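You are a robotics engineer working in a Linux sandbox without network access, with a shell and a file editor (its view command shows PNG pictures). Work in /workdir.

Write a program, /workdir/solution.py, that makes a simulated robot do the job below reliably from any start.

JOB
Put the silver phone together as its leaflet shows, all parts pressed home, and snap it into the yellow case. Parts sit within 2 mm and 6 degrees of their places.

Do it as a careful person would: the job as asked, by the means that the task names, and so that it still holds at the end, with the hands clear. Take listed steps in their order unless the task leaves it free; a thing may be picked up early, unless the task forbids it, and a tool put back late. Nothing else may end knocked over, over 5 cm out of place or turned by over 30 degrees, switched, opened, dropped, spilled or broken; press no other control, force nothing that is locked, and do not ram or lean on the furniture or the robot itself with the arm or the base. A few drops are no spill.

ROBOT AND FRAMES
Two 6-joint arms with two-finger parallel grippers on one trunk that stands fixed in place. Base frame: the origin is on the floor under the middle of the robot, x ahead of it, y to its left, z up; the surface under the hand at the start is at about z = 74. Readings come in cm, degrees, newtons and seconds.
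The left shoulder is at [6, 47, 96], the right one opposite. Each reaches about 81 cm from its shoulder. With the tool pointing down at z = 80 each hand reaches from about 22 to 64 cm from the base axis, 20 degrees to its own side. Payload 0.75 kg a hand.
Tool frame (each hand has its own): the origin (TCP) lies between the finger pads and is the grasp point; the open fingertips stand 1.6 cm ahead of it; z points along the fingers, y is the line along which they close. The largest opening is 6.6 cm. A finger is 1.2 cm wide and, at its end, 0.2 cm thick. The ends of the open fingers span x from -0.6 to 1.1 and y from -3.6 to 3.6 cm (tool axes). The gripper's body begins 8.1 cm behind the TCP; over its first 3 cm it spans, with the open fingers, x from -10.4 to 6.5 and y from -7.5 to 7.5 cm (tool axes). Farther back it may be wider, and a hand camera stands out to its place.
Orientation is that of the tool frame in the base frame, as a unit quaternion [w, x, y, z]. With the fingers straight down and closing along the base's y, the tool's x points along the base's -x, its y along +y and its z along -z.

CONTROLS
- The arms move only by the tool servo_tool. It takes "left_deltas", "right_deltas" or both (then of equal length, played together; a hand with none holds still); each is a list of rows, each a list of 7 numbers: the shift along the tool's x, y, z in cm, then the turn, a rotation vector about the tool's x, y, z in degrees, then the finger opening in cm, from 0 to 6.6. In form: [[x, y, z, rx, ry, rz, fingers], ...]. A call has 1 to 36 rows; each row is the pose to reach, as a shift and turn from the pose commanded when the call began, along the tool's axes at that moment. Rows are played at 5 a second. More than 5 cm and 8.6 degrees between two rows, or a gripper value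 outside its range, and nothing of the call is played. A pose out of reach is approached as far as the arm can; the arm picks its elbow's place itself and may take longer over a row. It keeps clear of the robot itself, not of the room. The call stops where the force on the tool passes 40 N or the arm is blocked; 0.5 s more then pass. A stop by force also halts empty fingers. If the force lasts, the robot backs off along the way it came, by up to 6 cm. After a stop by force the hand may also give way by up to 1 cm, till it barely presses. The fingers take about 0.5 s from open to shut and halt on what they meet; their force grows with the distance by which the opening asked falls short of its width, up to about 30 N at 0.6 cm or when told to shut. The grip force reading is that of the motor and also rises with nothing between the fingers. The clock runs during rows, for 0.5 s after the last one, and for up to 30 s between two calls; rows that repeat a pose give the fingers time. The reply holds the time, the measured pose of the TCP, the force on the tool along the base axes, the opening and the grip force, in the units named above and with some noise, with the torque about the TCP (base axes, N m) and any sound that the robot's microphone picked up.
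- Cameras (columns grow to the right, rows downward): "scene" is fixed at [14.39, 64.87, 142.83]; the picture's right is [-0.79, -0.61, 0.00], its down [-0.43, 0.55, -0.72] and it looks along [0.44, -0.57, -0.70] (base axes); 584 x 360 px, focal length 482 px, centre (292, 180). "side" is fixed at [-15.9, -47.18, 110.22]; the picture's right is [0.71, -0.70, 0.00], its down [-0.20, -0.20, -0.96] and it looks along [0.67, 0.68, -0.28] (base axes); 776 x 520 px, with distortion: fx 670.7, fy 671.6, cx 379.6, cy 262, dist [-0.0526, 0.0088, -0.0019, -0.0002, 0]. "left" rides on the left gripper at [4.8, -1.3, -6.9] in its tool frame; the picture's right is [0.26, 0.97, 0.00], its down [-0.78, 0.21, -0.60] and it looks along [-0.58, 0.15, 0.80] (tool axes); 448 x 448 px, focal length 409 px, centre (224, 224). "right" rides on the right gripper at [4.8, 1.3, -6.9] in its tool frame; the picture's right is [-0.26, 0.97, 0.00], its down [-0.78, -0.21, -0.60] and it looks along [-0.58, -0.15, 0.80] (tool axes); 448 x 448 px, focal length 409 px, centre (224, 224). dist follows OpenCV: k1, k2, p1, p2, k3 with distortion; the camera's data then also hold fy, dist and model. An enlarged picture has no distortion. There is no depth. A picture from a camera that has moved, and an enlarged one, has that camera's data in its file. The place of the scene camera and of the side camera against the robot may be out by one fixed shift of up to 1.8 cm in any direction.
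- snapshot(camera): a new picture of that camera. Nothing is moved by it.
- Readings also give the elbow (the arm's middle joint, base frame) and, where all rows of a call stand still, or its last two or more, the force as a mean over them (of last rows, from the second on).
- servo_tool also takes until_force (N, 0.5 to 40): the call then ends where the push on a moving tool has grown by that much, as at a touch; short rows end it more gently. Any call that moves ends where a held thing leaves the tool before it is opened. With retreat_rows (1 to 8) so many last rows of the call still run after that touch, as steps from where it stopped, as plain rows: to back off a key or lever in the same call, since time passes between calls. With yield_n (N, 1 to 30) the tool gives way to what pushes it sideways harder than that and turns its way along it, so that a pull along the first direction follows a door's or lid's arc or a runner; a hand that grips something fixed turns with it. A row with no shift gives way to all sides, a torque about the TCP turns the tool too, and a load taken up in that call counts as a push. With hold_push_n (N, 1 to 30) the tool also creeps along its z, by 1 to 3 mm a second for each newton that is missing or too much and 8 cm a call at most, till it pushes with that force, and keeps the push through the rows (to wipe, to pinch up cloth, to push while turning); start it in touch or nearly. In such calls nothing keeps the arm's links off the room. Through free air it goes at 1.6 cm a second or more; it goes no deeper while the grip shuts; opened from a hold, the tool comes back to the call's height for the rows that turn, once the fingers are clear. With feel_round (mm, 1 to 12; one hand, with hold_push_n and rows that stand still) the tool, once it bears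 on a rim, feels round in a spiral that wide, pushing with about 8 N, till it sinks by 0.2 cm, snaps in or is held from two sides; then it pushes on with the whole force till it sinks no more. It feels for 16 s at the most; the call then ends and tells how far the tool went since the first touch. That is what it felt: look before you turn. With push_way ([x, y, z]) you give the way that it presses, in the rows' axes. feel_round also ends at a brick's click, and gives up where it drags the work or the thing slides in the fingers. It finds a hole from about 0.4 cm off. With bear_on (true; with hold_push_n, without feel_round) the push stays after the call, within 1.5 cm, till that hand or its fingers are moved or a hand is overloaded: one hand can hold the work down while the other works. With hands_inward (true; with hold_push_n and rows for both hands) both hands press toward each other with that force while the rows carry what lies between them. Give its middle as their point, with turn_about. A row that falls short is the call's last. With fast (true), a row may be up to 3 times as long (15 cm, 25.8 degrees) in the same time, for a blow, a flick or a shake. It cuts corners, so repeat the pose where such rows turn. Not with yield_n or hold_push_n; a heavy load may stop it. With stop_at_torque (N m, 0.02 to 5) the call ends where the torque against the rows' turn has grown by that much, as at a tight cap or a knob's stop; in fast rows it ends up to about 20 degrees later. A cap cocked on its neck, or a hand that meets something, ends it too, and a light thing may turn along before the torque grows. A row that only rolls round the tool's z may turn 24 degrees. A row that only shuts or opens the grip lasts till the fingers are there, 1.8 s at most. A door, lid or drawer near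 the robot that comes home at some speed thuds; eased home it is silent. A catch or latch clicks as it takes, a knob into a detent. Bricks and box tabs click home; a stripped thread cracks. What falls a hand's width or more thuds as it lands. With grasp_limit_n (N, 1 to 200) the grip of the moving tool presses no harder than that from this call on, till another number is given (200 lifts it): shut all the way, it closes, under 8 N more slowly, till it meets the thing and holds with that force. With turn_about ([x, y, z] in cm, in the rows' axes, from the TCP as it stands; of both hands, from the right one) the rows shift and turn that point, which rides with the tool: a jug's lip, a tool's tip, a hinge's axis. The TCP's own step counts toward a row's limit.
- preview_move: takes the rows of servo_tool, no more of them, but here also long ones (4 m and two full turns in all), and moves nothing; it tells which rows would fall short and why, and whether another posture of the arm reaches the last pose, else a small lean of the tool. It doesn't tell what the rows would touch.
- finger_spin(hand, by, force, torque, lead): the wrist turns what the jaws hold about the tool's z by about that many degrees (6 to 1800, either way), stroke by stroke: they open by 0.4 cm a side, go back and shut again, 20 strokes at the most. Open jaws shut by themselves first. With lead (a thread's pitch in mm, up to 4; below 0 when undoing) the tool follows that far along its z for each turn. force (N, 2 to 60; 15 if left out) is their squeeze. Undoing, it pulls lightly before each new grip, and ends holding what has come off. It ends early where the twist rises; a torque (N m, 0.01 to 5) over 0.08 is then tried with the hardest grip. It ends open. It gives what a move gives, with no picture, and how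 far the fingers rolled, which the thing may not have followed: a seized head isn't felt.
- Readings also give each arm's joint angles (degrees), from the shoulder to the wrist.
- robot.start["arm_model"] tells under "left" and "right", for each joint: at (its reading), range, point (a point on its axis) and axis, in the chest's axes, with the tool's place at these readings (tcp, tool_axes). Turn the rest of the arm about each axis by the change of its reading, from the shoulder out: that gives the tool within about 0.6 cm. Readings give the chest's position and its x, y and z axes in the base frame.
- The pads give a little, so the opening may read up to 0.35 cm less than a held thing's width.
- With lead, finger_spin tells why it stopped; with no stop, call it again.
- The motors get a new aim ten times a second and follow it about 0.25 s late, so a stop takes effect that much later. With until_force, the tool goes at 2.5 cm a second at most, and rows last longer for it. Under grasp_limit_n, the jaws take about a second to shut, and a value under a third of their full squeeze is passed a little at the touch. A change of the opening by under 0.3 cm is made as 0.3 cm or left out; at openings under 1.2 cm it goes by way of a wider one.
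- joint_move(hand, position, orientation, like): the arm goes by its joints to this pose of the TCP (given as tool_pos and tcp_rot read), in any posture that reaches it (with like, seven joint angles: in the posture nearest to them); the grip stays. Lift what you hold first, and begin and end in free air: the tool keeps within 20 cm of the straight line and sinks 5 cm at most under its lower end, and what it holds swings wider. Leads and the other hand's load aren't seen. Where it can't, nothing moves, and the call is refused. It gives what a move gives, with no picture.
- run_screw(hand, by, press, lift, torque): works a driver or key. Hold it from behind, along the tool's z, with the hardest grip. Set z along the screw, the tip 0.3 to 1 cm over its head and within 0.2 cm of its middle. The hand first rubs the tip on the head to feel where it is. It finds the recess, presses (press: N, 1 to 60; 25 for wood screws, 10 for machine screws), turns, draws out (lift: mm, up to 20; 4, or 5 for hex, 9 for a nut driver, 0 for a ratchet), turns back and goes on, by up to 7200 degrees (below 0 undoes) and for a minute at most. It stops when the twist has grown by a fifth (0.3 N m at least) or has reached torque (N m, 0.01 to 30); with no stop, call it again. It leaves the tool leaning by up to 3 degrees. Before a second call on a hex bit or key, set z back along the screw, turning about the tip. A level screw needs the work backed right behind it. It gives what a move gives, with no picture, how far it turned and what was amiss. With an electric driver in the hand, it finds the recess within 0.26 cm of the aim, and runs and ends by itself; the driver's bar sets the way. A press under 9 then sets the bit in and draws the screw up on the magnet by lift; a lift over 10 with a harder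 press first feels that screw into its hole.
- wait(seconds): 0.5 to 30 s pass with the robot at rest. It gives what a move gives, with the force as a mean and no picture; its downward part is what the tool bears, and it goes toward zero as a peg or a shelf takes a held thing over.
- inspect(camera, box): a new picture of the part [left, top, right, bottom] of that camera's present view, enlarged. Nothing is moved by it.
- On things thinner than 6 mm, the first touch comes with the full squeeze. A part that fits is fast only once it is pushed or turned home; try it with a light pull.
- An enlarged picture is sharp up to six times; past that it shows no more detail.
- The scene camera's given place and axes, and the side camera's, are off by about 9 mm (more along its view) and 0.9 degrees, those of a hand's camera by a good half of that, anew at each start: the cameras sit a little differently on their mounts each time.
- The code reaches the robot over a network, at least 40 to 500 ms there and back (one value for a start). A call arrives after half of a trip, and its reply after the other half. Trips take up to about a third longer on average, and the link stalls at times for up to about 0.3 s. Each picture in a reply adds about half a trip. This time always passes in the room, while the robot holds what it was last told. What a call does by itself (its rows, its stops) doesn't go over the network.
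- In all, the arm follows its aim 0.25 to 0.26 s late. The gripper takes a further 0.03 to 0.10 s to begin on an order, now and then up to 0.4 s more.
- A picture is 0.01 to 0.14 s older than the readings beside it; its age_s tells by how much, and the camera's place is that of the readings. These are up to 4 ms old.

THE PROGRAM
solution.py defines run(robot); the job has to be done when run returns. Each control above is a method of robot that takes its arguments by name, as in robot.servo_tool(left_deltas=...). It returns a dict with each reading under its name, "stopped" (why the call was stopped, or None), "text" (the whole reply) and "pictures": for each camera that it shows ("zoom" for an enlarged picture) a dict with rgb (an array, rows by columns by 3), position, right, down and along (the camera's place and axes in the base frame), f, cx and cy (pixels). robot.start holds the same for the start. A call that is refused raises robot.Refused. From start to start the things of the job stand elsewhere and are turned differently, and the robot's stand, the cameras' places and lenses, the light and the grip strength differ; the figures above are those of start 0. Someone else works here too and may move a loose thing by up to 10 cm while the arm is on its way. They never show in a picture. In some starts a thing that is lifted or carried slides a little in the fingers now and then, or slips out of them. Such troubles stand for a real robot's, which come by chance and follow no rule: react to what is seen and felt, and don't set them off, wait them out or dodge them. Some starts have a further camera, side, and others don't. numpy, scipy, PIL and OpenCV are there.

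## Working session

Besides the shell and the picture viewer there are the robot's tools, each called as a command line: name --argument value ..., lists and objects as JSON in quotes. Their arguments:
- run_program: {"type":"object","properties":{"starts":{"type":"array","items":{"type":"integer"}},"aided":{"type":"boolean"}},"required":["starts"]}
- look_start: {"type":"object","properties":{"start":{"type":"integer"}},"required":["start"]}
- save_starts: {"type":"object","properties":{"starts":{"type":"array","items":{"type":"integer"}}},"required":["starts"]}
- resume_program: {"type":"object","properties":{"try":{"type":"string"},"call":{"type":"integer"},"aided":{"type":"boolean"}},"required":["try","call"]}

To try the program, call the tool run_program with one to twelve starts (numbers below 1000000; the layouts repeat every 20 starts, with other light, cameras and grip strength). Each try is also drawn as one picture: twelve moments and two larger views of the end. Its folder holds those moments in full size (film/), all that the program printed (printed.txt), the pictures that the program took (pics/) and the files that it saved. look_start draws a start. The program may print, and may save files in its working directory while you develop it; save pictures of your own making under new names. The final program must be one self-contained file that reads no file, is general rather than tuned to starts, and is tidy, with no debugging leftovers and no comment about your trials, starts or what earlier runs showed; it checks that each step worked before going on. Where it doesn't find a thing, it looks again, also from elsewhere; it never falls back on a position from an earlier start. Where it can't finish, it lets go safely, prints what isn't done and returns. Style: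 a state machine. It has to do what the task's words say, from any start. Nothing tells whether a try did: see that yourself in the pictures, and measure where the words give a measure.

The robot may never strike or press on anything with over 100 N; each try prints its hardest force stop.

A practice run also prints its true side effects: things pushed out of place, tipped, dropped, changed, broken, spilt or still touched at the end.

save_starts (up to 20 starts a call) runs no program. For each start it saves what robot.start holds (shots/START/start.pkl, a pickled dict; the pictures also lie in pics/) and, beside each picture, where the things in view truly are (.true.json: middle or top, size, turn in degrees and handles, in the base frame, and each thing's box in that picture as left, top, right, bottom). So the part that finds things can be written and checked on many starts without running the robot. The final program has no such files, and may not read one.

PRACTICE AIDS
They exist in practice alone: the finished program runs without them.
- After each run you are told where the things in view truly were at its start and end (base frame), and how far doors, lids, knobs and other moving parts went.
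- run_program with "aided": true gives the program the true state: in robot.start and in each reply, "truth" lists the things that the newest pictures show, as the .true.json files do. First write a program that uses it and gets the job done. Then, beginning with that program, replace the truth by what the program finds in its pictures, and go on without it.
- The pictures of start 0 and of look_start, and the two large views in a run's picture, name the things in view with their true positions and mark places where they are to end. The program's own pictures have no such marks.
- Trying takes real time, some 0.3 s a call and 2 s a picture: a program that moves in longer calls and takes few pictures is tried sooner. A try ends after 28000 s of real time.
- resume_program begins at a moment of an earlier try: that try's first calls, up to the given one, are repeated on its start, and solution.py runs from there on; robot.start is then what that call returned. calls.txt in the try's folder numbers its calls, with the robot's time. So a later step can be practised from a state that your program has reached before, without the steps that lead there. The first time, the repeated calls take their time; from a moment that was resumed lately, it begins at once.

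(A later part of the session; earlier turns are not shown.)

```bash
cd /workdir && cat src/i_bench.py
```

```text
# ---------------------------------------------------------------- the bench: what lies where

SURE, LIKELY, BARELY = 0.82, 0.73, 0.62     # merits of a sighting


class Lost(Trouble):
    def __init__(self, thing):
        super().__init__("the " + thing.name + " isn't where it was")
        thing.lost = True


class Bench:
    """Keeps track of the things, and takes the hands over them."""

    def __init__(self, robot):
        self.arms = [Arm(robot, side) for side in ("left", "right")]
        self.case = make_case()
        self.frame = make_frame(self.case)
        self.parts = make_parts(self.frame)
        self.battery = self.parts[-2]
        self.loose = [self.case, self.frame, *self.parts]       # things that aren't yet fast in another
        self.boards, self.pad, self.risers = [make_board(), make_board()], make_riser(self.battery.size), []
        self.map = Map(self.arms, [*self.boards, self.pad, *self.loose])
        self.chart = Chart()
        self.area = None        # the outline of the table's part that the job takes up

    def lying(self, *apart):
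        """The things whose places on the table are known."""
        carried = [arm.load for arm in self.arms]
        return [thing for thing in [*self.boards, self.pad, *self.risers, *self.loose]
                if not thing.lost and thing not in apart and thing not in carried]

    def lying_on(self, thing, *apart):
        """The loose things that lie on this one."""
        upper = []
        for other in self.lying(thing, *apart):
            area, common = cv2.intersectConvexConvex(thing.footprint(), other.footprint())
            if other in self.loose and area > 0.02:
                spot = common.reshape(-1, 2).mean(0)
                a, b = [T[2, 3] - T[:2, 2] @ (spot - T[:2, 3]) / T[2, 2] for T in (thing.T, other.T)]
                upper += [other] * bool(b - a > math.copysign(0.22, other.size.max() - thing.size.max()))
        return upper

    # Moves over the things.

    def ceiling(self):
        tops = [carry(thing.T, thing.corners())[:, 2].max() for thing in self.lying()]
        return max([TABLE + 2.0, *tops]) + 1.6

    def rise(self, arm):
        hang = 0 if arm.load is None else arm.hand[2, 3] - carry(arm.hand @ arm.held, arm.load.corners())[:, 2].min()
        short = self.ceiling() + max(hang, 0) - arm.hand[2, 3]
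        if short > 0.6:
            arm.glide(raised(arm.hand, short), stride=2)
        if not arm.aim_known:
            arm.reset_aim()

    def park(self, arm):
        if not arm.parked:
            self.move(arm, arm.berth)
            arm.parked = True

    def travel(self, arm, hand, grip=None):
        """Takes a hand to this pose, with the other hand out of its way."""
        for other in self.arms:
            if other is not arm:
                self.park(other)
        self.move(arm, hand, grip)

    def move(self, arm, hand, grip=None):
        """Takes a hand to this pose, over what lies on the table and round what stands high."""
        arm.parked = False
        if not arm.aim_known or norm(arm.hand[:2, 3] - hand[:2, 3]) > 1 or norm(between(arm.hand, hand)[3:]) > 10:
            self.rise(arm)
            for end in (arm.hand, hand):
                detour = self.room_to_turn(arm, end)
                if detour is not end:
                    arm.glide(detour, stride=3)
        arm.glide(hand, grip, 4 if arm.load is None else 3)

    def room_to_turn(self, arm, hand):
        """This pose, or one nearer to the middle of the bench if a turn of the hand could strike something there."""
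        for shift in range(0, 16, 2):
            if all(self.chart.crowding(hand @ flat(0, 0, 0, turn)) < 1 for turn in range(0, 360, 45)):
                break
            way = self.area.mean(0) - hand[:2, 3]
            moved = pose((*2 * way / norm(way), 0)) @ hand
            hand = hand if arm.angles_for(moved, 4) is None else moved
        return hand

    def above(self, hand, height=3):
        return raised(hand, max(height, self.ceiling() + 0.3 - hand[2, 3]))

    def hover(self, arm, hand, height=3, grip=None):
        self.travel(arm, self.above(hand, height), grip)

    def peer(self, point, distance, swing=0.0, arm=None):
        """A picture of this spot, taken with the hand that is best placed for it."""
        for arm in [arm] if arm else sorted(self.arms, key=lambda a: norm(a.shoulder - point) + 30 * (a.load is not None)):
            for farther in (0, 5, 10):
                hand = arm.viewpoint(point, distance + farther, swing * np.sign(arm.shoulder[1]))
                if hand is not None and self.chart.crowding(hand) < 0.5:
                    self.travel(arm, hand, OPEN if arm.load is None else None)
                    picture = arm.look()
                    if self.area is not None:
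                        self.chart.note(self.shaded(picture), self.lying())
                    return picture
        return None

    def vantage(self, arm, hand, thing):
        """A pose beside this one from which the hand's camera sees much of the thing, past the fingers and their load."""
        picture = self.shaded(arm.adopt(copy.deepcopy(arm.lens)))
        facing = thing.shape.out[:, :2] ** 2

        def worth(view):
            shown = picture.shows(picture.project(carry(inv(view @ arm.mount) @ thing.T, thing.shape.top)))
            return min(0.4, *(shown @ facing / facing.sum(0))) - 0.012 * norm(view[:3, 3] - hand[:3, 3])

        views = [pose(hand[:3, :3] @ (x, y, 0) * (1, 1, 0)) @ hand for x in (-3, 0, 2, 4, 7) for y in (-6, -3, 0, 3, 6)]
        return next((view for view in sorted(views, key=worth, reverse=True)
                     if arm.angles_for(view, 8) is not None and self.chart.crowding(view) < 0.5), hand)

    # Sightings.

    def shaded(self, picture, things=()):
        """The picture without these things, and without what the hand holds."""
        picture, arm = copy.copy(picture), picture.arm
        picture.clear = picture.clear.copy()
        for thing in things:
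            picture.cover(carry(inv(camera_of(picture)) @ thing.T, thing.corners(0.08)), 2)
        if arm.load is not None:
            picture.cover(carry(inv(arm.mount) @ arm.held, arm.load.corners(0.03)), 2)
        return picture

    def ground(self, T):
        """The height of the table, board or riser on which a thing with about this pose may lie flat."""
        spot = tuple(map(float, T[:2, 3]))
        if all(cv2.pointPolygonTest(board.footprint(), spot, False) < 0 for board in self.boards):
            return TABLE
        return TABLE + min((BOARD_TOP, RISER_TOP), key=lambda z: abs(TABLE + z - T[2, 3]))

    def note(self, picture, thing, found):
        """Takes a sighting into the map, and gives the pose that it shows."""
        T = camera_of(picture) @ found.T
        level, size = self.ground(T), thing.size.max()
        borne = any(cv2.intersectConvexConvex(thing.footprint(0, T), other.footprint())[0] > 0.02
                    for other in self.lying(thing) if other in self.loose and other.size.max() > size)
        lies_flat = not borne and abs(T[2, 3] - level) < 0.22 + 0.6 / size and tilt_of(T) < 1.2 + 6 / size
        moved = thing.lost or not (lies_flat and thing.level) or abs(thing.T[2, 3] - level) > 0.2 or np.any(
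            np.abs(between(thing.T, T)[[0, 1, 5]]) > 3 * self.map.spread(picture.arm, picture.q, thing)[[0, 1, 5]] + (0, 0, 1))
        if not moved:
            self.map.loosen(thing, (0.1, 0.1, 0, 0, 0, 0.5))
        elif lies_flat:
            self.map.place(thing, flat(T[0, 3], T[1, 3], level, yaw_of(T)), FLAT)
        else:
            self.map.place(thing, T, ADRIFT)
        self.map.learn(picture.arm, picture.q, thing, found)
        thing.lost, thing.level = False, lies_flat
        return camera_of(picture) @ found.T

    def match(self, picture, thing, half, height, under=None):
        """The fit of a thing that should be within 'half' cm of where it was, and within 'height' cm as high.

        A part that has been laid in its seat there is named as 'under'."""
        picture = self.shaded(picture, self.lying_on(thing, under))
        shape = thing.shape if under is None else Shape(thing.outlines_beside(under), thing.spacing, thing.blocks)
        tilt = 0.4 if thing.level else 4
        lifts, spread = (-height, 0, height) if height > 0.15 else (0,), (0.3, 0.3, 0.6 * height, tilt, tilt, 3)
        unmoved = refine(picture, shape, inv(camera_of(picture)) @ thing.T, spread, 0.2)
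        fits = hunt(picture, thing, thing.T, half, 3 + 2 * half, lifts, spread, 2, shape=shape)
        found = max([unmoved, *fits], key=lambda f: f.merit + 0.02 * (f is unmoved))
        if found.score < 0.6 or found.seen < 0.06:
            raise Lost(thing)
        return found

    def measure(self, arm, thing, half, picture=None, under=None, height=0.25):
        """The pose of a thing under the hand."""
        picture = picture or arm.look(carry(thing.T, thing.corners(half)))
        return self.note(picture, thing, self.match(picture, thing, half, height, under))

    def measure_in_seat(self, arm, thing):
        """The pose of a thing's seat, and a fit of the thing that is given in the seat's axes."""
        base, lie = thing.base, inv(thing.base.T) @ thing.T
        picture = arm.look(carry(thing.T, thing.corners(2)))
        under = thing if norm(between(thing.seat, lie)[:2]) < 0.7 else None
        T = self.measure(arm, base, 1, picture, under) if base.outlines_beside(thing) else base.T
        thing.T = T @ lie
        found = self.match(picture, thing, 1, 0.12)
        return T @ thing.seat, replace(found, T=inv(T @ thing.seat) @ self.note(picture, thing, found))

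    def follow(self, arm, thing, T, picture=None):
        """Mends a pose that this hand has only just measured, by whatever a new picture shows of the thing."""
        picture = self.shaded(picture or arm.look(carry(T, thing.corners(0.5))), self.lying_on(thing))
        tilt = 0.3 if thing.level else 2
        found = refine(picture, thing.shape, inv(camera_of(picture)) @ T, (0.08, 0.08, 0.05, tilt, tilt, 0.5), 0.15)
        if found.seen < 0.04:
            return T
        return camera_of(picture) @ found.T if found.score > 0.65 else self.measure(arm, thing, 0.8, picture)

    def pick_out(self, picture, thing, plane, half):
        """Looks for the thing in a picture that was just taken, and closer in enlarged ones. Gives its sightings."""
        sightings, picture = [], self.shaded(picture)
        for rough in hunt(picture, thing, plane, half, 180, (0,), ADRIFT * (1, 1, 0.6, 1, 1, 1), 4):
            T = camera_of(picture) @ rough.T
            taken = any(np.all(np.abs(between(other.T, T)[:2]) < other.size[:2] / 2) for other in self.lying(thing)
                        if other in self.loose and other.size.max() < 5.5 and thing.size.max() < 5.5)
            if rough.merit < 0.25 or taken or not TABLE - 1.5 < T[2, 3] < TABLE + 3:
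                continue
            zoom = self.shaded(picture.arm.look(carry(T, thing.corners(0.7))))
            fits = [refine(zoom, thing.shape, inv(camera_of(zoom)) @ T, ADRIFT, 0.3)]
            fits += hunt(zoom, thing, flat(*T[:3, 3], yaw_of(T)), 0.8, 180 if thing.size.max() < 3 else 6, (-0.5, 0.5), ADRIFT, 2)
            found = right_way_round(zoom, thing, max(fits, key=lambda f: f.merit), ADRIFT)
            T = camera_of(zoom) @ found.T
            if TABLE - 0.7 < T[2, 3] < TABLE + 2.5 and tilt_of(T) < 35:
                sightings.append((zoom, found))
                if found.merit > SURE:
                    break
        return sightings

    def trust(self, thing, sightings, least):
        """Notes the best of these sightings if it has that merit."""
        picture, found = max(sightings, key=lambda sighting: sighting[1].merit, default=(None, None))
        if found and found.merit > least:
            self.note(picture, thing, found)
            thing.half_seen = False
        return bool(found and found.merit > least)

    def seek(self, thing):
        """Looks for a thing round where it was last seen, and then all over the bench."""
        distance, pitch = (26, 13) if thing.size.max() < 5.5 else (33, 16)
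        low, high = self.area.min(0) - 3, self.area.max(0) + 3
        last = (low + high) / 2 if thing.T is None else thing.T[:2, 3]
        lines = [np.linspace(a + pitch / 2, b - pitch / 2, math.ceil((b - a) / pitch)) for a, b in zip(low, high)]
        spots = sorted(itertools.product(*lines), key=lambda spot: norm(spot - last))
        views = [(0, last), (-50, last), (50, last), *[(swing, spot) for swing in (0, -50) for spot in spots]]
        sightings = []
        for count, (swing, spot) in enumerate(views):
            picture = self.peer(np.array([*spot, TABLE + 0.6]), distance, swing)
            sightings += self.pick_out(picture, thing, pose((*spot, TABLE + 0.6)), distance / 2) if picture else []
            least = np.interp(count, (0, 2, len(spots) + 2), (SURE, LIKELY, BARELY)) if thing.size.max() < 5.5 else BARELY
            if self.trust(thing, sightings, least):
                return
        raise Trouble("the " + thing.name + " is nowhere to be seen")

    # The first look round.

    def survey(self):
        for arm in self.arms:
            self.park(arm)
        pictures = [self.peer(np.array([x, math.copysign(y, arm.shoulder[1]), TABLE]), 40, arm=arm)
                    for arm in self.arms for x, y in ((33, 6), (50, 6), (50, 28), (33, 28))]
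        pictures = [picture for picture in pictures if picture]
        self.find_boards(pictures)
        for thing in (self.frame, self.case, self.battery):
            self.find_roughly(pictures, thing)
        self.take_stock(pictures)
        small = [part for part in self.parts if part is not self.battery]
        for swing, board in itertools.product((-55, 35), sorted(self.boards, key=lambda b: b.T[1, 3])):
            picture = self.peer(board.T[:3, 3], 29, swing)
            found = refine(picture, board.shape, inv(camera_of(picture)) @ board.T, ADRIFT, 0.8)
            if found.score > 0.8:
                self.map.learn(picture.arm, picture.q, board, found)
            self.find_on_board(picture, board, small)
        for thing in (self.battery, self.case, self.frame):
            self.seek(thing)
        for thing in (self.battery, self.case, self.frame):
            thing.half_seen = bool(self.lying_on(thing))
        self.take_stock(pictures)

    def take_stock(self, pictures):
        self.area = cv2.convexHull(np.vstack([thing.footprint() for thing in self.lying()])).reshape(-1, 2)
        for picture in pictures:
            self.chart.note(picture, self.lying())

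    def find_boards(self, pictures):
        """Finds the two boards. They lie flat, so each sight of them tells how the arm errs."""
        sightings = [(found, picture) for picture in pictures
                     for found in hunt(picture, self.boards[0], pose(middle_of(picture)), 20, 45, (-2, 0, 2), (2, 2, 2.5, 5, 5, 5), 3, 2.2)
                     if found.score > 0.84 and found.seen > 0.45]
        used = set()
        for found, picture in sorted(sightings, key=lambda s: -s[0].merit):
            T = camera_of(picture) @ found.T
            board = next((b for b in self.boards if b.lost or norm(b.T[:2, 3] - T[:2, 3]) < 8), None)
            if board is None or (board, picture) in used:
                continue
            used.add((board, picture))
            if board.lost:
                self.map.place(board, flat(T[0, 3], T[1, 3], TABLE, yaw_of(T)), (4, 4, 0.02, 0.05, 0.05, 10))
                board.lost = False
            turn = flat(0, 0, 0, 90 * round((yaw_of(board.T) - yaw_of(T)) / 90))
            self.map.learn(picture.arm, picture.q, board, refine(picture, board.shape, found.T @ turn, (1, 1, 1, 3, 3, 3), 0.15))
        if any(board.lost for board in self.boards):
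            raise Trouble("the parts boards weren't found")

    def find_roughly(self, pictures, thing):
        """Notes where the thing seems to be, for a closer look."""
        middle, best = np.mean([board.T[:2, 3] for board in self.boards], axis=0), 0.4
        for picture in sorted(pictures, key=lambda p: norm(middle_of(p)[:2] - middle)):
            for found in hunt(picture, thing, pose(middle_of(picture)), 22, 180, (0.2,), ADRIFT, 2):
                T = camera_of(picture) @ found.T
                if found.merit > best and np.all(np.abs(T[:2, 3] - middle) < (25, 36)):
                    best, thing.T = found.merit, T
            if best > 0.88:
                break

    def find_on_board(self, picture, board, parts):
        """Picks out those of the parts that lie on this board, and the risers there."""
        for part in sorted(parts, key=lambda p: -p.size.max()):
            sightings = self.pick_out(picture, part, raised(board.T, RISER_TOP), 8.5) if part.lost else []
            sightings = [(zoom, self.on_riser(zoom, part, found)) for zoom, found in sightings]
            if self.trust(part, sightings, LIKELY - 0.05) and part.T[2, 3] > TABLE + 1:
                riser = make_riser(part.size)
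                riser.T, riser.lost = flat(*part.T[:2, 3], TABLE + BOARD_TOP, yaw_of(part.T)), False
                self.risers.append(riser)
        if self.pad.lost:
            fits = hunt(picture, self.pad, raised(board.T, BOARD_TOP), 6.5, 90, (0,), FLAT, 1)
            if fits and fits[0].merit > 0.55:
                self.note(picture, self.pad, fits[0])

    @staticmethod
    def on_riser(picture, thing, found):
        """This fit of a thing, or one that has it flat on a riser if that is nearly as good."""
        camera = camera_of(picture)
        eye, T = camera[:3, 3], camera @ found.T
        spot = eye + (T[:3, 3] - eye) * (TABLE + RISER_TOP - eye[2]) / (T[2, 3] - eye[2])
        level = refine(picture, thing.shape, inv(camera) @ flat(*spot, yaw_of(T)), FLAT, 0.1)
        return level if level.merit > max(found.merit - 0.12, LIKELY - 0.05) else found
```

```bash
cd /workdir && cat src/j_plan.py
```

```text
# ---------------------------------------------------------------- which hand takes a thing, how, and where to

UTMOST = 59.5       # the wrist's greatest distance from the shoulder in fetching a thing
REACH = 58.0        # and in putting it down
STEADY = 54.0       # the distance up to which the arm is steady enough for fine work
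SPARE = 7           # degrees that a plan leaves to the joints
BODY = np.array([(x, y, -9.7) for x in (-10.8, 6.6) for y in (-7.5, 7.5)])      # corners of the gripper's body
FINGER = np.array([(x, y, -h) for h in (0, 0.08, 0.16, 0.25, 0.4, 0.6, 0.85, 1.2, 1.7, 2.4)
                   for x in np.linspace(-TIP_HALF + FAR_EDGE[0] * h, TIP_HALF + OUTER_EDGE[0] * h, 9 if h == 0 else 5)
                   for y in (0, TIP_THICK + OUTER_EDGE[1] * h)])
LET_GO = 0.35       # by how much the jaws open to let a thing go


@dataclass
class Plan:
    thing: Thing
    arm: Arm
    grasp: Grasp
    cost: float
    site: np.ndarray = None     # where the thing is to be put down, unless that is its seat

    @property
    def goal(self):
        return self.thing.base.T @ self.thing.seat if self.site is None else self.site


class Planner:
    def __init__(self, bench):
        self.bench = bench
        self.shunned = []       # poses in which a hand has failed to take a thing

    def clearance(self, hand, width, opening, thing, margin, brush=0.0):
        """How high the fingers stay, as they close, over whatever lies within the margin of them, this thing apart.

        Their slanting backs may push things aside by 'brush' cm."""
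        tips = [FINGER[FINGER[:, 2] == 0] + (0, y, 0) for y in np.arange(width / 2, opening / 2, 0.25)]
        finger = np.vstack([*tips, FINGER + (0, opening / 2, 0)])
        margins = np.tile(np.interp(-finger[:, 2], (0, 0.25), (margin, margin - brush)), 2)[:, None, None]
        points = carry(hand, np.r_[finger, finger * (1, -1, 1)])
        least = points[:, 2].min() - TABLE
        for other in self.bench.lying(thing):
            if norm(other.T[:2, 3] - hand[:2, 3]) < norm(other.size) / 2 + opening / 2 + 3:
                inside, solids = carry(inv(other.T), points)[:, None], np.array(other.solids)
                over = (np.maximum(solids[:, 0] - inside, inside - solids[:, 1]) < margins)[..., :2].all(2)
                least = min(least, np.where(over, inside[..., 2] - solids[:, 1, 2], np.inf).min())
        return least

    def release_height(self, thing, hand, width, least):
        """The least height over this pose at which the fingers can open without touching anything."""
        return float(np.clip(0.03 - self.clearance(hand, width, width + LET_GO - 0.05, thing, 0.04), least, least + 1.5))

    def strain(self, arm, hand):
        """What speaks against this pose: a stretched arm, or a gripper that hangs low or comes near to something."""
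        body = carry(hand, BODY)
        if arm.stretch(hand) > UTMOST or body[:, 2].min() < TABLE + 2.5 or off_trunk(hand @ inv(TIP)) < 0:
            return math.inf
        low, stretch = max(0, TABLE + 4.5 - body[:, 2].min()), arm.stretch(hand)
        return self.bench.chart.crowding(hand) + 3 * low + 0.05 * max(0, stretch - STEADY + 2) ** 2 + 2 * max(0, stretch - REACH)

    @staticmethod
    def reaches(arm, hand):
        return all(arm.angles_for(raised(hand, z), SPARE) is not None for z in (0, 4))

    def transfer(self, thing, lean, site=None, reach=REACH):
        """The best way to take the thing to this site, or to its seat, leaning and reaching there no more than that."""
        best = Plan(thing, None, None, math.inf, site)
        goal = best.goal
        options = [(grasp.cost + self.strain(arm, thing.T @ grasp.hand) + self.strain(arm, goal @ grasp.hand), arm, grasp)
                   for arm in self.bench.arms for grasp in thing.grasps
                   if abs(grasp.lean) <= lean and arm.stretch(goal @ grasp.hand) <= reach]
        for cost, arm, grasp in sorted(options, key=lambda option: option[0]):
            if cost >= best.cost:
                break
            lift = max(0, 0.04 - self.clearance(thing.T @ grasp.hand, grasp.width, grasp.opening, thing, 0.06, 0.12))
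            if lift > grasp.bite - 0.03:
                continue
            grasp = replace(grasp, hand=raised(grasp.hand, lift), bite=grasp.bite - lift)
            take, put = thing.T @ grasp.hand, goal @ grasp.hand
            cost += np.interp(grasp.bite, (0.03, 0.12, 0.18, 0.23, 0.28, 0.4), (16, 8, 4, 1.5, 0.3, 0))
            cost += 3 * np.clip(-0.1 - self.clearance(take, grasp.width, grasp.opening, thing, 0.25), 0, 0.3)
            cost += 2 * sum(norm(between(take, old) * (1, 1, 3, 0.1, 0.1, 0.1)) < 0.7 for old in self.shunned)
            if cost < best.cost and self.reaches(arm, take) and self.reaches(arm, put):
                if site is None:
                    cost += 5 * (self.release_height(thing, put, grasp.width, thing.drop) - thing.drop)
                best = min(best, Plan(thing, arm, grasp, cost, site), key=lambda plan: plan.cost)
        return best if best.arm else None

    def sites(self, thing, arms):
        """Free places within these arms' reach where the thing could be put down, each with a cost for being cramped."""
        taken = cells_in(*[other.footprint() for other in self.bench.lying(thing)])
        free = reshaped(self.bench.chart.bare, cv2.MORPH_CLOSE, CELL) & ~taken
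        room = CELL * cv2.distanceTransform(np.pad(free, 1).astype(np.uint8), cv2.DIST_L2, 5)[1:-1, 1:-1]
        spots = GRID[::3, ::3][room[::3, ::3] > thing.size[:2].min() / 2]
        spots = spots[[self.span(arms, pose((*spot, TABLE))) < REACH + 4 for spot in spots]]
        points = np.stack(np.meshgrid(*[np.linspace(-s / 2, s / 2, int(s) + 2) for s in thing.size[:2]]), -1).reshape(-1, 2)
        for yaw in yaw_of(thing.T) + np.arange(0, 360, 20):
            gaps = at_spots(room, spots[:, None] + points @ rot([0, 0, yaw])[:2, :2].T).min(1)
            for spot, gap in zip(spots[gaps > 0.9], gaps[gaps > 0.9]):
                yield 0.6 * max(0, 2 - gap), flat(*spot, TABLE, yaw)

    def shift(self, thing, drawback, sequel=lambda site: 0):
        """A plan that takes the thing to the free place with the least drawback, and with the cheapest sequel."""
        ranked = [(cost + drawback(site) + 0.02 * norm(site[:2, 3] - thing.T[:2, 3]) + 0.004 * abs(yaw_of(site @ inv(thing.T))), site)
                  for cost, site in self.sites(thing, self.takers(thing, 35))]
        ranked.sort(key=lambda entry: entry[0])
        plans = []
        for cost, site in ranked[:12] + ranked[12:200:8] + ranked[200:1000:40] + ranked[1000::200]:
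            plan = self.transfer(thing, 35, site)
            cost += plan.cost + sequel(site) if plan else math.inf
            if cost < math.inf:
                plans.append((cost, plan))
                if len(plans) == 8:
                    break
        return min(plans, key=lambda entry: entry[0])[1] if plans else None

    def takers(self, thing, lean):
        """The arms that can reach the thing."""
        return [arm for arm in self.bench.arms
                if any(abs(grasp.lean) <= lean and self.strain(arm, thing.T @ grasp.hand) < math.inf for grasp in thing.grasps)]

    @staticmethod
    def span(arms, T):
        """How far the nearest of these arms has to stretch to work upright at this place."""
        return min((norm(T[:3, 3] + (0, 0, 21.6) - arm.shoulder) for arm in arms), default=math.inf)

    def awkward(self, arms, T):
        """How ill this place suits these arms: it may be far from them, or too near the trunk."""
        return float(np.interp(self.span(arms, T), (48, 52, STEADY, REACH, 66), (0, 0.3, 1, 2.5, 5)) + max(0, 28.5 - T[0, 3]))

    def set_aside(self, thing):
        frame = self.bench.frame.T
        arms = [arm for arm in self.bench.arms if self.span([arm], frame) < REACH] or self.bench.arms
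        return self.shift(thing, lambda site: self.awkward(arms, site) - 0.1 * min(15, norm(site[:2, 3] - frame[:2, 3])))

    def bring_seat(self, steps, urgent):
        """A plan that brings the seats of these steps to the arms that can take their things, the first above all if that is urgent."""
        thing = steps[0]
        needs = [(self.takers(part, 35 if part is thing else 24) or self.bench.arms, part.seat, 3 if urgent and part is thing else 0.5)
                 for part in steps if part.base is thing.base and not part.lost]

        def drawback(site):
            return sum(weight * self.awkward(arms, site @ seat) for arms, seat, weight in needs)

        def sequel(site):
            plan = self.transfer(thing, 35, site @ thing.seat)
            return plan.cost if plan else math.inf

        plan = self.shift(thing.base, drawback, sequel)
        return plan if plan and drawback(plan.site) < drawback(thing.base.T) - 1.2 else None

    def bring_thing(self, thing):
        """A plan that takes the thing to where an arm that works at its seat can reach it."""
        seat = thing.base.T @ thing.seat
        nearest = min(self.bench.arms, key=lambda arm: self.span([arm], seat))
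        return self.shift(thing, lambda site: self.awkward([nearest], site))

    def poke(self, T, arm):
        """The hand, and its pose, that best presses at this place."""
        options = []
        for other, turn, lean in itertools.product(self.bench.arms, (0, 90, 180, 270), LEANS):
            tilt = pose((0, 0, TIP_HALF * abs(math.sin(math.radians(lean)))), rot([0, lean, 0]))
            hand = flat(*T[:3, 3], yaw_of(T) + turn) @ tilt @ DOWN
            effort = 0.004 * norm(between(other.hand, hand)[3:]) + 0.5 * (other is not arm)
            options.append((self.strain(other, hand) + 0.1 * abs(lean) + effort, other, hand))
        for cost, other, hand in sorted(options, key=lambda option: option[0]):
            if cost < math.inf and self.reaches(other, hand):
                return other, hand
        raise Trouble("no hand can press there")

    def other_side(self, arm, hand):
        """This pose, turned about the fingers as far as the arm allows."""
        turned = [hand @ flat(0, 0, 0, side * turn) for turn in (150, 120, 90, 60, 30) for side in (1, -1)]
        return next((view for view in turned if self.strain(arm, view) < 0.8 and self.reaches(arm, view)), hand)
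```

```bash
cd /workdir && cat src/k_job.py; cat tr.py; cat rs.sh build.sh patch.py
```

```text
# ---------------------------------------------------------------- the job, as a state machine

SETBACKS = 12       # that are borne in one step
PRESSINGS = 3       # before a thing that won't go home is taken out again
SLIDES = 2          # before a thing that lies askew in its seat is lifted out
PUSHES = np.array([14, 21, 27])     # newtons with which a part is pressed, one after the other until it snaps in


class Job:
    """Each state is a method that does its share of the work and gives the next state."""

    def __init__(self, robot):
        self.robot, self.bench = robot, Bench(robot)
        self.planner = Planner(self.bench)
        self.steps = [*self.bench.parts, self.bench.frame]      # the things that have yet to go into their seats
        self.plan, self.origin = None, None
        self.arm = self.bench.arms[0]
        self.setbacks, self.fumbles, self.pressings, self.slides, self.seat_brought = 0, 0, 0, 0, False
        self.flush = False      # whether the last push went all the way
        self.seat = None        # the present step's seat as last seen
        self.lie, self.shove = None, None   # the thing's pose in the seat's axes until it is touched, and where it is to slide to

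    def run(self, state=None):
        state = state or self.survey
        while state:
            try:
                state = state()
            except (Trouble, self.robot.Refused) as trouble:
                print("Setback:", trouble)
                self.setbacks += 1
                state = self.back_off if self.setbacks < SETBACKS + 3 else None

    def survey(self):
        self.bench.survey()
        return self.choose

    def choose(self):
        """Decides what is moved next: the thing whose turn it is, or one that is in its way or out of reach."""
        if not self.steps:
            return self.finish
        if self.setbacks >= SETBACKS:
            return self.give_up
        bench, planner, thing = self.bench, self.planner, self.steps[0]
        for item in bench.loose:
            needed = item in (thing, thing.base)
            if item.lost and (needed or item.T is not None) or needed and item.half_seen and not bench.lying_on(item):
                bench.seek(item)
        if self.lie is None and thing in bench.lying_on(thing.base):
            return self.check
        in_the_way = bench.lying_on(thing.base, thing) + bench.lying_on(thing)
        if in_the_way:
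            self.plan = planner.set_aside(in_the_way[0])
        else:
            seat_free = self.lie is None and not self.seat_brought
            self.plan = (seat_free and thing is bench.parts[0] and planner.bring_seat(self.steps, False)
                         or planner.transfer(thing, 12, reach=STEADY + 1)
                         or seat_free and planner.bring_seat(self.steps, True)
                         or planner.transfer(thing, 35, reach=STEADY + 1)
                         or planner.transfer(thing, 35) or planner.bring_thing(thing))
        if self.plan is None:
            thing.lost, thing.base.lost, self.lie = True, True, None
            raise Trouble("there is no way to move the " + thing.name)
        self.arm = self.plan.arm
        return self.size_up if self.plan.site is None and thing.wide and self.lie is None else self.grasp

    def size_up(self):
        """Measures a seat that the thing will hide from the camera, with the hand as it will be held there."""
        thing, planned = self.plan.thing, self.plan.goal
        self.bench.hover(self.arm, planned @ self.plan.grasp.hand, 3, OPEN)
        self.seat = self.bench.measure(self.arm, thing.base, 2) @ thing.seat
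        return self.grasp if norm(between(planned, self.seat)[:2]) < 1 else self.choose

    def grasp(self):
        bench, arm, thing, grasp = self.bench, self.arm, self.plan.thing, self.plan.grasp
        lie, self.lie = self.lie if thing is self.steps[0] else None, None
        mark, offset = (thing, np.eye(4)) if lie is None or thing.wide else (thing.base, thing.seat @ lie)      # what the camera goes by
        planned, play = thing.T, (grasp.opening - grasp.width) / 2
        shunned = self.planner.shunned
        shunned.append(planned @ grasp.hand)        # until it has worked
        bench.hover(arm, planned @ grasp.hand, 3, max(grasp.opening, 4.5))
        T = bench.measure(arm, mark, 2) @ offset
        if norm(between(planned, T) * (1, 1, 2, 0.15, 0.15, 0.1)) > 1.2 or bench.lying_on(thing):
            self.setbacks += 0.5
            shunned.pop()
            return self.choose
        over = lambda height: raised(T @ grasp.hand, height)
        arm.glide(over(thing.size[2] + 0.7), grasp.opening, 1.2)
        T = bench.measure(arm, mark, 0.6, height=0.12 if mark.level else 0.25) @ offset
        if play > 0.3:
            arm.ease(over(thing.size[2] + 0.7), play / 2, 0.6, turn=2)
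            arm.glide(over(0.05), stride=0.5)
        else:
            arm.glide(over(grasp.bite + 0.4), stride=0.5)
            arm.ease(over(grasp.bite + 0.25), 0.05, 0.1)
        for _ in range(3):
            arm.ease(over(0), min(0.12, play / 2), 0.05, turn=2, tries=12)
            T = bench.follow(arm, mark, T @ inv(offset)) @ offset
            miss = arm.hand[:3, 3] - over(0)[:3, 3]
            beside = norm(miss[:2]) < 0.2 and -0.1 < miss[2] < 0.065
            if beside or miss[2] > 0.25:
                break
        shunned[-1] = over(0)
        if not beside:
            raise Trouble("the fingers can't get beside the " + thing.name)
        arm.load, arm.held = thing, pose((0, between(over(0), arm.hand)[1], 0)) @ inv(arm.hand) @ T
        if lie is not None and self.shove is not None and self.plan.site is None:
            return self.slide(T @ inv(lie) @ self.shove)
        self.origin, self.fumbles = T, 0
        arm.jaws(min(grasp.opening, grasp.width + 0.4))
        arm.jaws(0, grasp_limit_n=thing.squeeze)
        if not self.holding():
            raise Trouble("the fingers missed the " + thing.name)
        covered = max(0, TRUNK_EDGE[0] - carry(T, thing.corners())[:, 0].min())
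        if covered:
            arm.glide(pose((covered, 0, 0)) @ over(0.3), stride=0.8)
        arm.glide(pose((covered, 0, 0)) @ over(1.5), stride=0.8)
        bench.rise(arm)
        self.look_at_load(0.25)
        shunned.pop()
        return self.lower

    def slide(self, goal):
        """Pinches the thing lightly and slides it to this pose."""
        arm = self.arm
        self.slides += 1
        arm.jaws(0, grasp_limit_n=4)
        arm.ease(goal @ inv(arm.held), 0.04, 0.06, arm.held[:3, 3], tries=10)
        self.let_go(goal)
        return self.check

    def holding(self):
        return self.arm.load is not None and -0.45 < self.arm.opening - self.plan.grasp.width < 0.45 and self.arm.opening > 0.05

    def look_at_load(self, half, picture=None):
        """Measures how the thing sits between the fingers, for it may have slid."""
        arm, thing = self.arm, self.arm.load
        if not self.holding():
            raise Trouble("the " + thing.name + " has slipped out")
        picture = picture or arm.look(carry(arm.hand @ arm.held, thing.corners(0.5)))
        spread = (half, half, half / 2, 3, 3, 3)
        found = refine(picture, thing.shape, inv(arm.mount) @ arm.held, spread, half)
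        if found.score < 0.8:
            plane, spread = camera_of(picture) @ inv(arm.mount) @ arm.held, (0.3, 0.3, 0.3, 9, 9, 3)
            fits = hunt(picture, thing, plane, 1.2, 4, (-0.3, 0, 0.2), spread)
            if max(fit_.score for fit_ in [found, *fits]) < 0.65:      # it may have swung round between the fingertips
                swings = [pose(turn=rot([0, side * angle, 0])) for angle in range(6, 45, 6) for side in (1, -1)]
                fits += [refine(picture, thing.shape, inv(arm.mount) @ swing @ arm.held, spread, 0.4) for swing in swings]
            found = max([found, *fits], key=lambda f: f.merit)
        if found.score < 0.55:
            raise Trouble("the " + thing.name + " can't be made out between the fingers")
        arm.held = arm.mount @ found.T

    def lower(self):
        """Brings the thing just over its seat or site, and lets it go there."""
        bench, arm, plan, thing = self.bench, self.arm, self.plan, self.plan.thing
        seating = plan.site is None
        if seating and thing.base.lost:
            bench.seek(thing.base)
        goal = plan.goal
        over = lambda height: raised(goal, height) @ inv(arm.held)
        if seating:
            goal = self.seat = self.peek_at_seat(over(0))
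        bench.hover(arm, over(0))
        self.look_at_load(0.15)
        if self.planner.strain(arm, over(0)) == math.inf and self.planner.strain(arm, goal @ plan.grasp.hand) < math.inf:
            return self.put_back
        height = self.planner.release_height(thing, over(0), plan.grasp.width, thing.drop if seating else 0.0) + 0.06
        arm.glide(over(height + 1.0), stride=1.2)
        arm.glide(over(height + 0.1), stride=0.5)
        across, turn = (0.055 if thing.snaps else 0.04, np.clip(2.5 / thing.size.max(), 0.25, 1.2)) if seating else (0.5, 5)
        for _ in range(4):
            if seating:
                picture = arm.look(carry(goal, thing.corners(1.5)))
                self.look_at_load(0.1, picture)
                if not thing.wide:
                    goal = bench.follow(arm, thing.base, goal @ inv(thing.seat), picture) @ thing.seat
            if arm.ease(over(height), across, 0.08, arm.held[:3, 3], turn) < (0.13 if seating else 1):
                break
            if arm.hand[2, 3] > over(height + 0.15)[2, 3]:
                raise Trouble("something is in the way of the " + thing.name)
        else:
            raise Trouble("the " + thing.name + " won't come to rest over its seat")
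        self.let_go(raised(goal, 0.15 * seating), not seating)
        self.pressings = self.slides = 0
        if seating:
            return self.check
        bench.rise(arm)
        arm.jaws(OPEN)
        self.seat_brought = thing is self.steps[0].base
        bench.measure(arm, thing, 1.5)
        return self.choose

    def peek_at_seat(self, hand):
        """Looks past the load at its seat. Under a wide one, the earlier and fuller view counts if the seat hasn't moved."""
        bench, arm, thing = self.bench, self.arm, self.plan.thing
        bench.travel(arm, bench.vantage(arm, bench.above(hand), thing.base))
        seat = bench.measure(arm, thing.base, 2, arm.look(), height=0.14) @ thing.seat
        return self.seat if thing.wide and norm(between(self.seat, seat) * (1, 1, 0, 0, 0, 0.15)) < 0.3 else seat

    def let_go(self, T, level=False):
        arm, thing = self.arm, self.arm.load
        arm.jaws(max(arm.opening + LET_GO, 1.2))
        arm.load, self.flush = None, False
        self.bench.map.place(thing, T, FLAT if level else ADRIFT)
        thing.level = level
        arm.glide(raised(arm.hand, 1.5), stride=0.8)

    def check(self):
        """Looks how the thing lies in or by its seat: from two sides, unless it has snapped in."""
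        bench, thing = self.bench, self.steps[0]
        self.arm, hand = self.planner.poke(thing.T @ pose((0, 0, thing.size[2])), self.arm)
        bench.hover(self.arm, hand, 2.5, OPEN)
        self.seat, found = bench.measure_in_seat(self.arm, thing)
        self.lie = found.T
        if self.snapped() and norm(self.lie[:2, 3]) < 0.6:
            return self.next_step
        if not thing.wide:
            bench.hover(self.arm, self.planner.other_side(self.arm, hand), 2.5)
            self.seat, second = bench.measure_in_seat(self.arm, thing)
            self.lie = fuse(found, second)
        home = self.lies_within(0.15, 4, 0.6) and self.flush if thing.wide else self.lies_within(0.15, 5, 0.05) and self.pressings
        if home and not (thing.snaps and self.pressings < PRESSINGS):
            if thing.snaps:
                print("No snap was heard, but it sits flush:", thing.name)
            return self.next_step
        if self.pressings < PRESSINGS and (home or self.lies_within(*thing.slack * (1 + 0.25 * self.slides), 0.6)):
            return self.press
        return self.set_right

    def snapped(self):
        return sum(arm.snaps for arm in self.bench.arms) > 0

    def lies_within(self, offset, turn, height):
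        lie = self.lie
        return np.abs(lie[:2, 3]).max() < offset and abs(yaw_of(lie)) < turn and lie[2, 3] < height and tilt_of(lie) < 18

    def set_right(self):
        """A thing with one edge in its seat is to slide downhill against the far wall, where it drops in. Any other is lifted."""
        thing, lie = self.steps[0], self.lie
        print("Not yet in its seat:", thing.name)
        self.setbacks, self.shove = self.setbacks + 0.5, None
        if self.slides < SLIDES and self.lies_within(0.5, 10, 0.28):
            downhill = np.clip(lie[:2, 2] * thing.size[:2] / (RIB - FLOOR), -1, 1)
            self.lie, self.shove = flat(*lie[:3, 3], yaw_of(lie)), pose((*0.06 * downhill, lie[2, 3]))
        elif self.pressings and not thing.snaps and self.lies_within(0.5, 10, 0.2):     # it is wedged, and would lift the phone
            return self.press if self.pressings < PRESSINGS else self.give_up
        thing.T = thing.base.T @ thing.seat @ self.lie
        return self.choose

    def press(self):
        """Presses the thing home, harder and harder if it is one that snaps in."""
        thing = self.steps[0]
        forces = (PUSHES if thing.snaps else PUSHES[self.pressings:][:1]) + self.pressings
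        self.pressings, self.flush, self.lie = self.pressings + 1, True, None
        for along in (0, -4, 4) if thing.wide and self.pressings > 1 else (0,):
            arm, hand = self.planner.poke(self.seat @ pose((along, 0, thing.size[2])), self.arm)
            self.arm = arm
            self.bench.hover(arm, hand, 2.5, 0)
            arm.glide(raised(hand, 1.3), stride=1.2)
            arm.glide(raised(hand, 0.45), stride=0.5)
            arm.ease(raised(hand, 0.35), 0.1, 0.25, turn=5)
            self.flush &= arm.bear_down(hand, forces) < hand[2, 3] + 0.11
            arm.glide(raised(hand, 2), stride=1)
            if self.snapped():
                break
        thing.T = raised(thing.base.T @ thing.seat, 0.03)
        return self.check

    def next_step(self):
        thing = self.steps.pop(0)
        thing.base.take_in(thing)
        self.bench.loose.remove(thing)
        self.setbacks, self.pressings, self.seat_brought, self.lie, self.planner.shunned = 0, 0, False, None, []
        for arm in self.bench.arms:
            arm.snaps = 0
        print("Pressed home:", thing.name)
        return self.choose

    def back_off(self):
        """After a setback: gets the hand clear, and goes on with what it still holds or starts the move anew."""
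        arm, thing, self.lie = self.arm, self.arm.load, None
        if self.bench.area is None:
            return self.survey
        if thing is not None and self.holding():
            self.bench.rise(arm)
            self.fumbles += 1
            return self.lower if self.fumbles < 3 and self.setbacks < SETBACKS else self.put_back
        if thing is not None:
            thing.T, thing.lost, arm.load, self.flush = arm.hand @ arm.held, True, None, False
            arm.jaws(arm.opening + 0.6)
        self.bench.rise(arm)
        return self.choose

    def put_back(self):
        """Sets the thing down where it was taken. If it has swung round in the fingers, that turns it back."""
        arm, thing, hand = self.arm, self.arm.load, self.origin @ self.plan.grasp.hand
        self.setbacks += 0.5
        arm.glide(raised(arm.hand, 0.2 * thing.size.max()), stride=2)
        arm.glide(raised(hand, arm.hand[2, 3] - hand[2, 3]), stride=3)
        arm.glide(raised(hand, 0.2), stride=0.5)
        self.let_go(self.origin)
        thing.lost = True
        return self.choose

    def give_up(self):
        print("Not done:", ", ".join(thing.name for thing in self.steps))
        return self.finish

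    def finish(self):
        for arm in self.bench.arms:
            self.bench.park(arm)
        if not self.steps:
            print("The phone is put together and sits in its case.")


def run(robot):
    Job(robot).run()
from dev import *
import dev,os,traceback
CFG=json.load(open('/workdir/cfg.json')) if os.path.exists('/workdir/cfg.json') else {}
LOG=[]; IMS=[]; LAB=[]
def log(*a):
    s=' '.join(str(x) for x in a); open('log.txt','a').write(s+'\n')
class Counted:
    def __init__(s,robot,n=0):
        s.robot,s.n,s.start,s.Refused=robot,n,robot.start,robot.Refused; s.truth={t['name']:t for t in robot.start.get('truth',[])}; s.clock=robot.start['clock']; s.pics=0; s.when={}
    def __getattr__(s,k):
        f=getattr(s.robot,k)
        def g(**kw):
            s.n+=1
            try: r=f(**kw)
            except s.Refused as e: log('  [%d] refused'%s.n,e); raise
            s.clock=r.get('clock',s.clock); s.pics+=k in('snapshot','inspect'); s.last=r
            for t in r.get('truth',[]): s.truth[t['name']]=t; s.when[t['name']]=s.n
            if r.get('stopped'): log('  [%d] stopped:'%s.n,r['stopped'])
            for l in r.get('text','').split('\n'):
                if l.startswith('heard'): log('  [%d]'%s.n,l)
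            return r
        return g
NAMES={'frame':'silver phone frame','case':'yellow phone case','logic':'green logic board','shield':'steel shield lid','earpiece':'earpiece speaker','camera':'camera module','charger':'blue charging board','motor':'vibration motor','speaker':'square loudspeaker','battery':'slim red battery','screen':'black touch screen'}
J=[None]
def true(thing):
    r=J[0].robot; t=r.truth.get(NAMES.get(thing.key)) or next((v for k,v in r.truth.items() if thing.key in k),None)
    return t
def tstr(thing):
    t=true(thing)
    return '' if not t else f"true {t['centre'][:2]} z{t['foot_top_z']} yaw {t['yaw']} tilt {t.get('tilt')}"
def pstr(T): return f"({T[0,3]:.2f},{T[1,3]:.2f},{T[2,3]:.2f}) yaw {yaw_of(T):.1f} tilt {tilt_of(T):.1f}"
def show(im,label): IMS.append(im); LAB.append(f'{J[0].robot.n} {label}')
_note=Bench.note
def note(self,picture,thing,found,*a,**k):
    old=thing.T; T=_note(self,picture,thing,found,*a,**k)
    log(f'  [{J[0].robot.n}] see {thing.key} s{found.score:.2f} v{found.seen:.2f}',pstr(T),'' if old is None else f'moved {between(old,T)}',tstr(thing))
    if len(found.found)==len(thing.shape.top): show(draw(picture,thing.shape,found.T,found.found,False,400),thing.key)
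    else: show(draw(picture,thing.shape,found.T,None,False,400),thing.key)
    return T
Bench.note=note
_match=Bench.match
def match(self,picture,thing,*a,**k):
    try: return _match(self,picture,thing,*a,**k)
    except Lost:
        p,sh,f=max(RF[-3:],key=lambda r:r[2].merit); log('  measure failed',thing.key,round(f.score,2),round(f.seen,2),tstr(thing))
        show(draw(p,sh,f.T,f.found,False,400),'LOST '+thing.key); raise
Bench.match=match
def vec(T): return between(np.eye(4),T)
_fuse=dev.fuse
def fuse(a,b):
    T=_fuse(a,b); log('  FUSED',vec(a.T),vec(b.T),'=>',vec(T),tstr(J[0].steps[0])); return T
dev.fuse=fuse
_follow=Bench.follow
def follow(self,arm,thing,T,*a,**k):
    RF.clear(); R=_follow(self,arm,thing,T,*a,**k); p,sh,f=RF[0]; show(draw(p,sh,f.T,f.found,False,400),'follow '+thing.key)
    log(f'  [{arm.robot.n}] follow {thing.key} s{f.score:.2f} v{f.seen:.2f}',between(T,R)); return R
Bench.follow=follow
_refine=dev.refine; RF=[]
def refine(picture,shape,*a,**k):
    f=_refine(picture,shape,*a,**k); RF.append((picture,shape,f)); del RF[:-12]; return f
dev.refine=refine
_lal=Job.look_at_load
def look_at_load(self,*a,**k):
    old=self.arm.held; RF.clear()
    try: return _lal(self,*a,**k)
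    finally:
        if RF:
            p,sh,f=max(RF,key=lambda r:r[2].merit); show(draw(p,sh,f.T,f.found,False,400),'held')
            log(f'  [{self.robot.n}] held s{f.score:.2f} v{f.seen:.2f} moved',between(old,self.arm.held),'opening',self.arm.opening,pstr(self.arm.hand@self.arm.held),tstr(self.arm.load))
Job.look_at_load=look_at_load
_ease=Arm.ease; MISSED=set()
def ease(self,hand,across,upward,point=(0,0,0),*a,**k):
    job=J[0]; key=self.load and self.load.key
    if key in str(CFG.get('miss','')).split(',') and sys._getframe(1).f_code.co_name=='lower' and job.plan.site is None and key not in MISSED:
        rng=np.random.default_rng(int(abs(job.robot.start['left_tool_pos'][0])*1000)+len(key)*7+ord(key[0])+CFG.get('seed',0)); ang=rng.choice(8)*np.pi/4; d=rng.uniform(.12,.2)*np.array([np.cos(ang),np.sin(ang),0])
        hand=pose(job.seat[:3,:3]@d)@hand; MISSED.add(key); log('  MISS on purpose',key,d)
    n=self.robot.n; m=lambda:np.r_[carry(hand,point)-carry(self.hand,point),between(self.hand,hand)[5]]; m0=m()
    r=_ease(self,hand,across,upward,point,*a,**k); log(f'  [{self.robot.n}] ease {self.robot.n-n} calls',m0,'->',m(),r); return r
Arm.ease=ease
_bear=Arm.bear_down
def bear_down(self,hand,forces):
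    n=self.robot.n; r=_bear(self,hand,forces); force=forces[self.robot.n-n-2]; log(f'  [{self.robot.n}] bear {force}',self.hand[:3,3]-hand[:3,3],'low %.2f'%(r-hand[2,3]),REC[-2]['force']); return r
Arm.bear_down=bear_down
_play=Arm.play; REC=[]
def play(self,aims,grip=None,**o):
    q0,t0,A=self.q,self.clock,self.solve(self.aim,self.q); aims=list(aims); Q=[]
    for T in aims: Q.append(self.solve(T,Q[-1] if Q else A))
    try: return _play(self,aims,grip,**o)
    finally:
        l=self.robot.last
        REC.append(dict(n=self.robot.n,side=self.side,t0=t0,t=self.clock,q0=q0,q=self.q,aim0=A,aims=np.array(Q),raw=np.array(l[self.side+'_joint angles'])[JOINTS],force=self.force,torque=np.array(l[self.side+'_torque']),load=self.load and self.load.key,who=sys._getframe(1).f_code.co_name,J=self.chain(self.q)[1],tool=self.tool))
Arm.play=play
_peer=Bench.peer; VIEWS=[]
def peer(self,*a,**k):
    p=_peer(self,*a,**k)
    if p is not None and CFG.get('views'): VIEWS.append(p)
    return p
Bench.peer=peer
def attach(job,r):
    job.robot=r
    for a in job.bench.arms: a.robot=r
def flush(name):
    if IMS:
        sheet(IMS,name+'.jpg',min(4,len(IMS)),400,LAB); IMS.clear(); LAB.clear()
class Stop(Exception): pass
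def traced(name):
    f=getattr(Job,name)
    def g(self):
        r=self.robot; attach(self,None)
        pickle.dump((self,name,r.truth),open(f'ck_{r.n}.pkl','wb')) if r.n!=getattr(r,'saved',-1) else None
        r.saved=r.n; attach(self,r)
        key=self.steps[0].key if self.steps else '-'
        if CFG.get('until')==f'{name} {key}' or CFG.get('until')==key or r.clock>CFG.get('clock',1e9) or self.setbacks>=CFG.get('setbacks',99): raise Stop
        log(f'[{r.n}] t={r.clock:.0f} {name.upper()} {key}'); t=time.process_time(); n=r.n
        try: return f(self)
        except (Trouble,r.Refused) as e: log('  TROUBLE',e); print(f'[{r.n}] {name} {key}:',end=' '); raise
        finally:
            flush(f's{n:04d}_{name}_{key}')
            if name=='check' and self.lie is not None: log('  LIE',key,vec(self.lie),'true tilt',(true(self.steps[0]) or {}).get('tilt'))
            if name=='choose' and self.plan:
                p=self.plan; log(f'  plan {p.thing.key} {p.arm.side} turn {yaw_of(p.grasp.hand@DOWN):.0f} at {p.grasp.hand[:3,3]} lean {p.grasp.lean} room {p.grasp.opening-p.grasp.width:.1f} bite {p.grasp.bite:.2f} cost {p.cost:.2f}','seat' if p.site is None else 'site '+pstr(p.site),f'cpu {time.process_time()-t:.1f}')
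    g.__name__=name; g.plain=f; setattr(Job,name,g)
for _n in CFG.get('states','survey choose size_up grasp lower check set_right press next_step back_off put_back give_up finish').split():
    if hasattr(Job,_n): traced(_n)
def go(robot):
    if CFG.get('run'):
        if CFG.get('calls'): CFG['run'],CFG['call']=[(a,int(b)) for a,b in (x.split(':') for x in CFG['calls'].split(',')) if os.path.basename(os.getcwd()).split('_')[1]==a.split('_')[1]][0]
        job,name,truth=pickle.load(open(f"/workdir/runs/{CFG['run']}/ck_{CFG['call']}.pkl",'rb')); r=Counted(robot,CFG['call']); r.truth={**truth,**r.truth}; attach(job,r)

        if os.path.exists('/workdir/patch.py'): exec(open('/workdir/patch.py').read(),{**globals(),'job':job})
        state=getattr(job,CFG.get("state") or name)
    else: r=Counted(robot); job=Job(r); state=None
    J[0]=job
    try: job.run(state)
    except Stop: print('stopped by cfg')
    except Exception: traceback.print_exc(); flush('crash')
    pickle.dump(REC,open('rec.pkl','wb'))
    if VIEWS:
        attach(job,None)
        for p in VIEWS: p.blurs={}; p.rgb=p.rgb.astype(np.uint8)
        pickle.dump((job,VIEWS),open('views.pkl','wb'))
    print('calls',r.n,'pics',r.pics,'clock',round(r.clock))
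#!/bin/bash
# usage: rs.sh key=value ...   (run=, call=, until=, state=, setbacks=, clock=)
python3 - "$@" <<'P'
import sys,json
d={}
for a in sys.argv[1:]:
    k,v=a.split('=',1); d[k]=int(v) if v.isdigit() else v
json.dump(d,open('/workdir/cfg.json','w')); print(d)
P
cat > /workdir/solution.py <<'P'
import sys; sys.path.insert(0,'/workdir')
import tr
def run(robot): tr.go(robot)
P
#!/bin/bash
cd /workdir && cat src/*.py > solution.py && python3 -c "import ast;ast.parse(open('solution.py').read())" && wc solution.py
def experiment():
    del job.experiment
    for a in job.bench.arms: a.snapped=False
    job.press(); job.check(); print(tstr(job.steps[0]),job.lie[:3,3],[a.snapped for a in job.bench.arms])
job.experiment=experiment
```

```bash
cd /workdir && cp -r src old/src_ctx10 && cat t45.py; cat t48.py; cat t40.py; ls runs/056*; cat runs/056*/printed.txt | head -40; cat ed.py; grep -n "charging" runs/060_start40/*.txt | head -5
```

```text
from t40 import *
job,V=views('055_start49'); b=job.bench; L,R=b.arms
print(L.limits.T, L.home, R.home)
def facing(p,az,el,roll):
    z=np.array([np.cos(np.radians(az))*np.cos(np.radians(el)),np.sin(np.radians(az))*np.cos(np.radians(el)),np.sin(np.radians(el))])
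    x=np.array([0,0,1.])-z*z[2]; x/=norm(x)
    return pose(p,np.c_[x,np.cross(z,x),z])@flat(0,0,0,roll)
for p in [(35,0,86),(42,0,86),(48,0,86),(42,0,95)]:
  for arm,az in ((L,-90),(R,90)):
    for el in (0,-20):
      print(p,arm.side,el,[ (r,None if (q:=arm.angles_for(facing(p,az,el,r),5)) is None else q.round().astype(int).tolist()) for r in (0,90,180,270)])
from t40 import *
job,V=views('060_start40'); b=job.bench
P=np.array([48.3,-6.1,75.3])+(b.battery.T[:3,3]-[46.9,-4.6,74.4])*(1,1,0)
print(b.battery.T[:3,3],len(V)); ims=[]
for p in V[:40]:
    px=p.project(carry(inv(camera_of(p)),[P]))[0]
    if (px>40).all() and (px<408).all() and p.shows(px[None])[0]:
        u,v=px.astype(int); ims.append(cv2.resize(p.rgb[v-40:v+40,u-40:u+40].astype(np.uint8),(400,400),interpolation=cv2.INTER_CUBIC))
sheet(ims[:4],'v/a.jpg',4,400)
import sys; sys.path.insert(0,'/workdir')
from dev import *
import dev
sys.modules['__main__'].__dict__.update({k:v for k,v in dev.__dict__.items() if not k.startswith('__')})
def views(run):
    job,V=pickle.load(open(f'runs/{run}/views.pkl','rb'))
    for p in V: p.rgb=p.rgb.astype(np.float32)
    return job,V
if __name__=='__main__':
    ims=[]
    for run in sys.argv[1:]:
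        job,V=views(run)
        ims+=[np.clip(p.rgb*(0.5+0.5*p.clear[...,None]),0,255).astype(np.uint8) for p in V[:16]]
    sheet(ims,'v/a.jpg',4,320)
calls.txt
film
film.png
pics
printed.txt
solution.py
x.jpg
L [37.98 -0.02 87.95] [  39.   43.  105.  124.   70. -154.] R [38.04 -8.06 87.95] [ 29.  39. 116. 117.  78. 111.]
every row is in reach
-5 [37.92 -4.99 87.81] [-1.9 -0.8  0.8]
-3 [37.88 -3.07 87.87] [-1.5 -2.1 -0.2]
-2 [37.87 -2.06 87.69] [-4.  -1.8 -0.2]
-1 [37.82 -1.01 87.78] [-2.  -0.6  1.1]
0 [37.9  -0.06 87.8 ] [-2.8 -2.6  0.9]
0.5 [37.95  0.43 87.79] [-0.5 -0.8 -0.9]
1 [37.97  0.92 87.86] [-1.4 -1.4  0.5]
def sub(f,a,b,n=1):
    f='/workdir/src/'+f if '/' not in f else f
    s=open(f).read(); assert s.count(a)>=1,(f,a); open(f,'w').write(s.replace(a,b,n))
runs/060_start40/log.txt:173:  TROUBLE the charging board is nowhere to be seen
runs/060_start40/log.txt:177:  TROUBLE the charging board is nowhere to be seen
runs/060_start40/log.txt:181:  TROUBLE the charging board is nowhere to be seen
runs/060_start40/log.txt:185:  TROUBLE the charging board is nowhere to be seen
runs/060_start40/log.txt:189:  TROUBLE the charging board is nowhere to be seen
```

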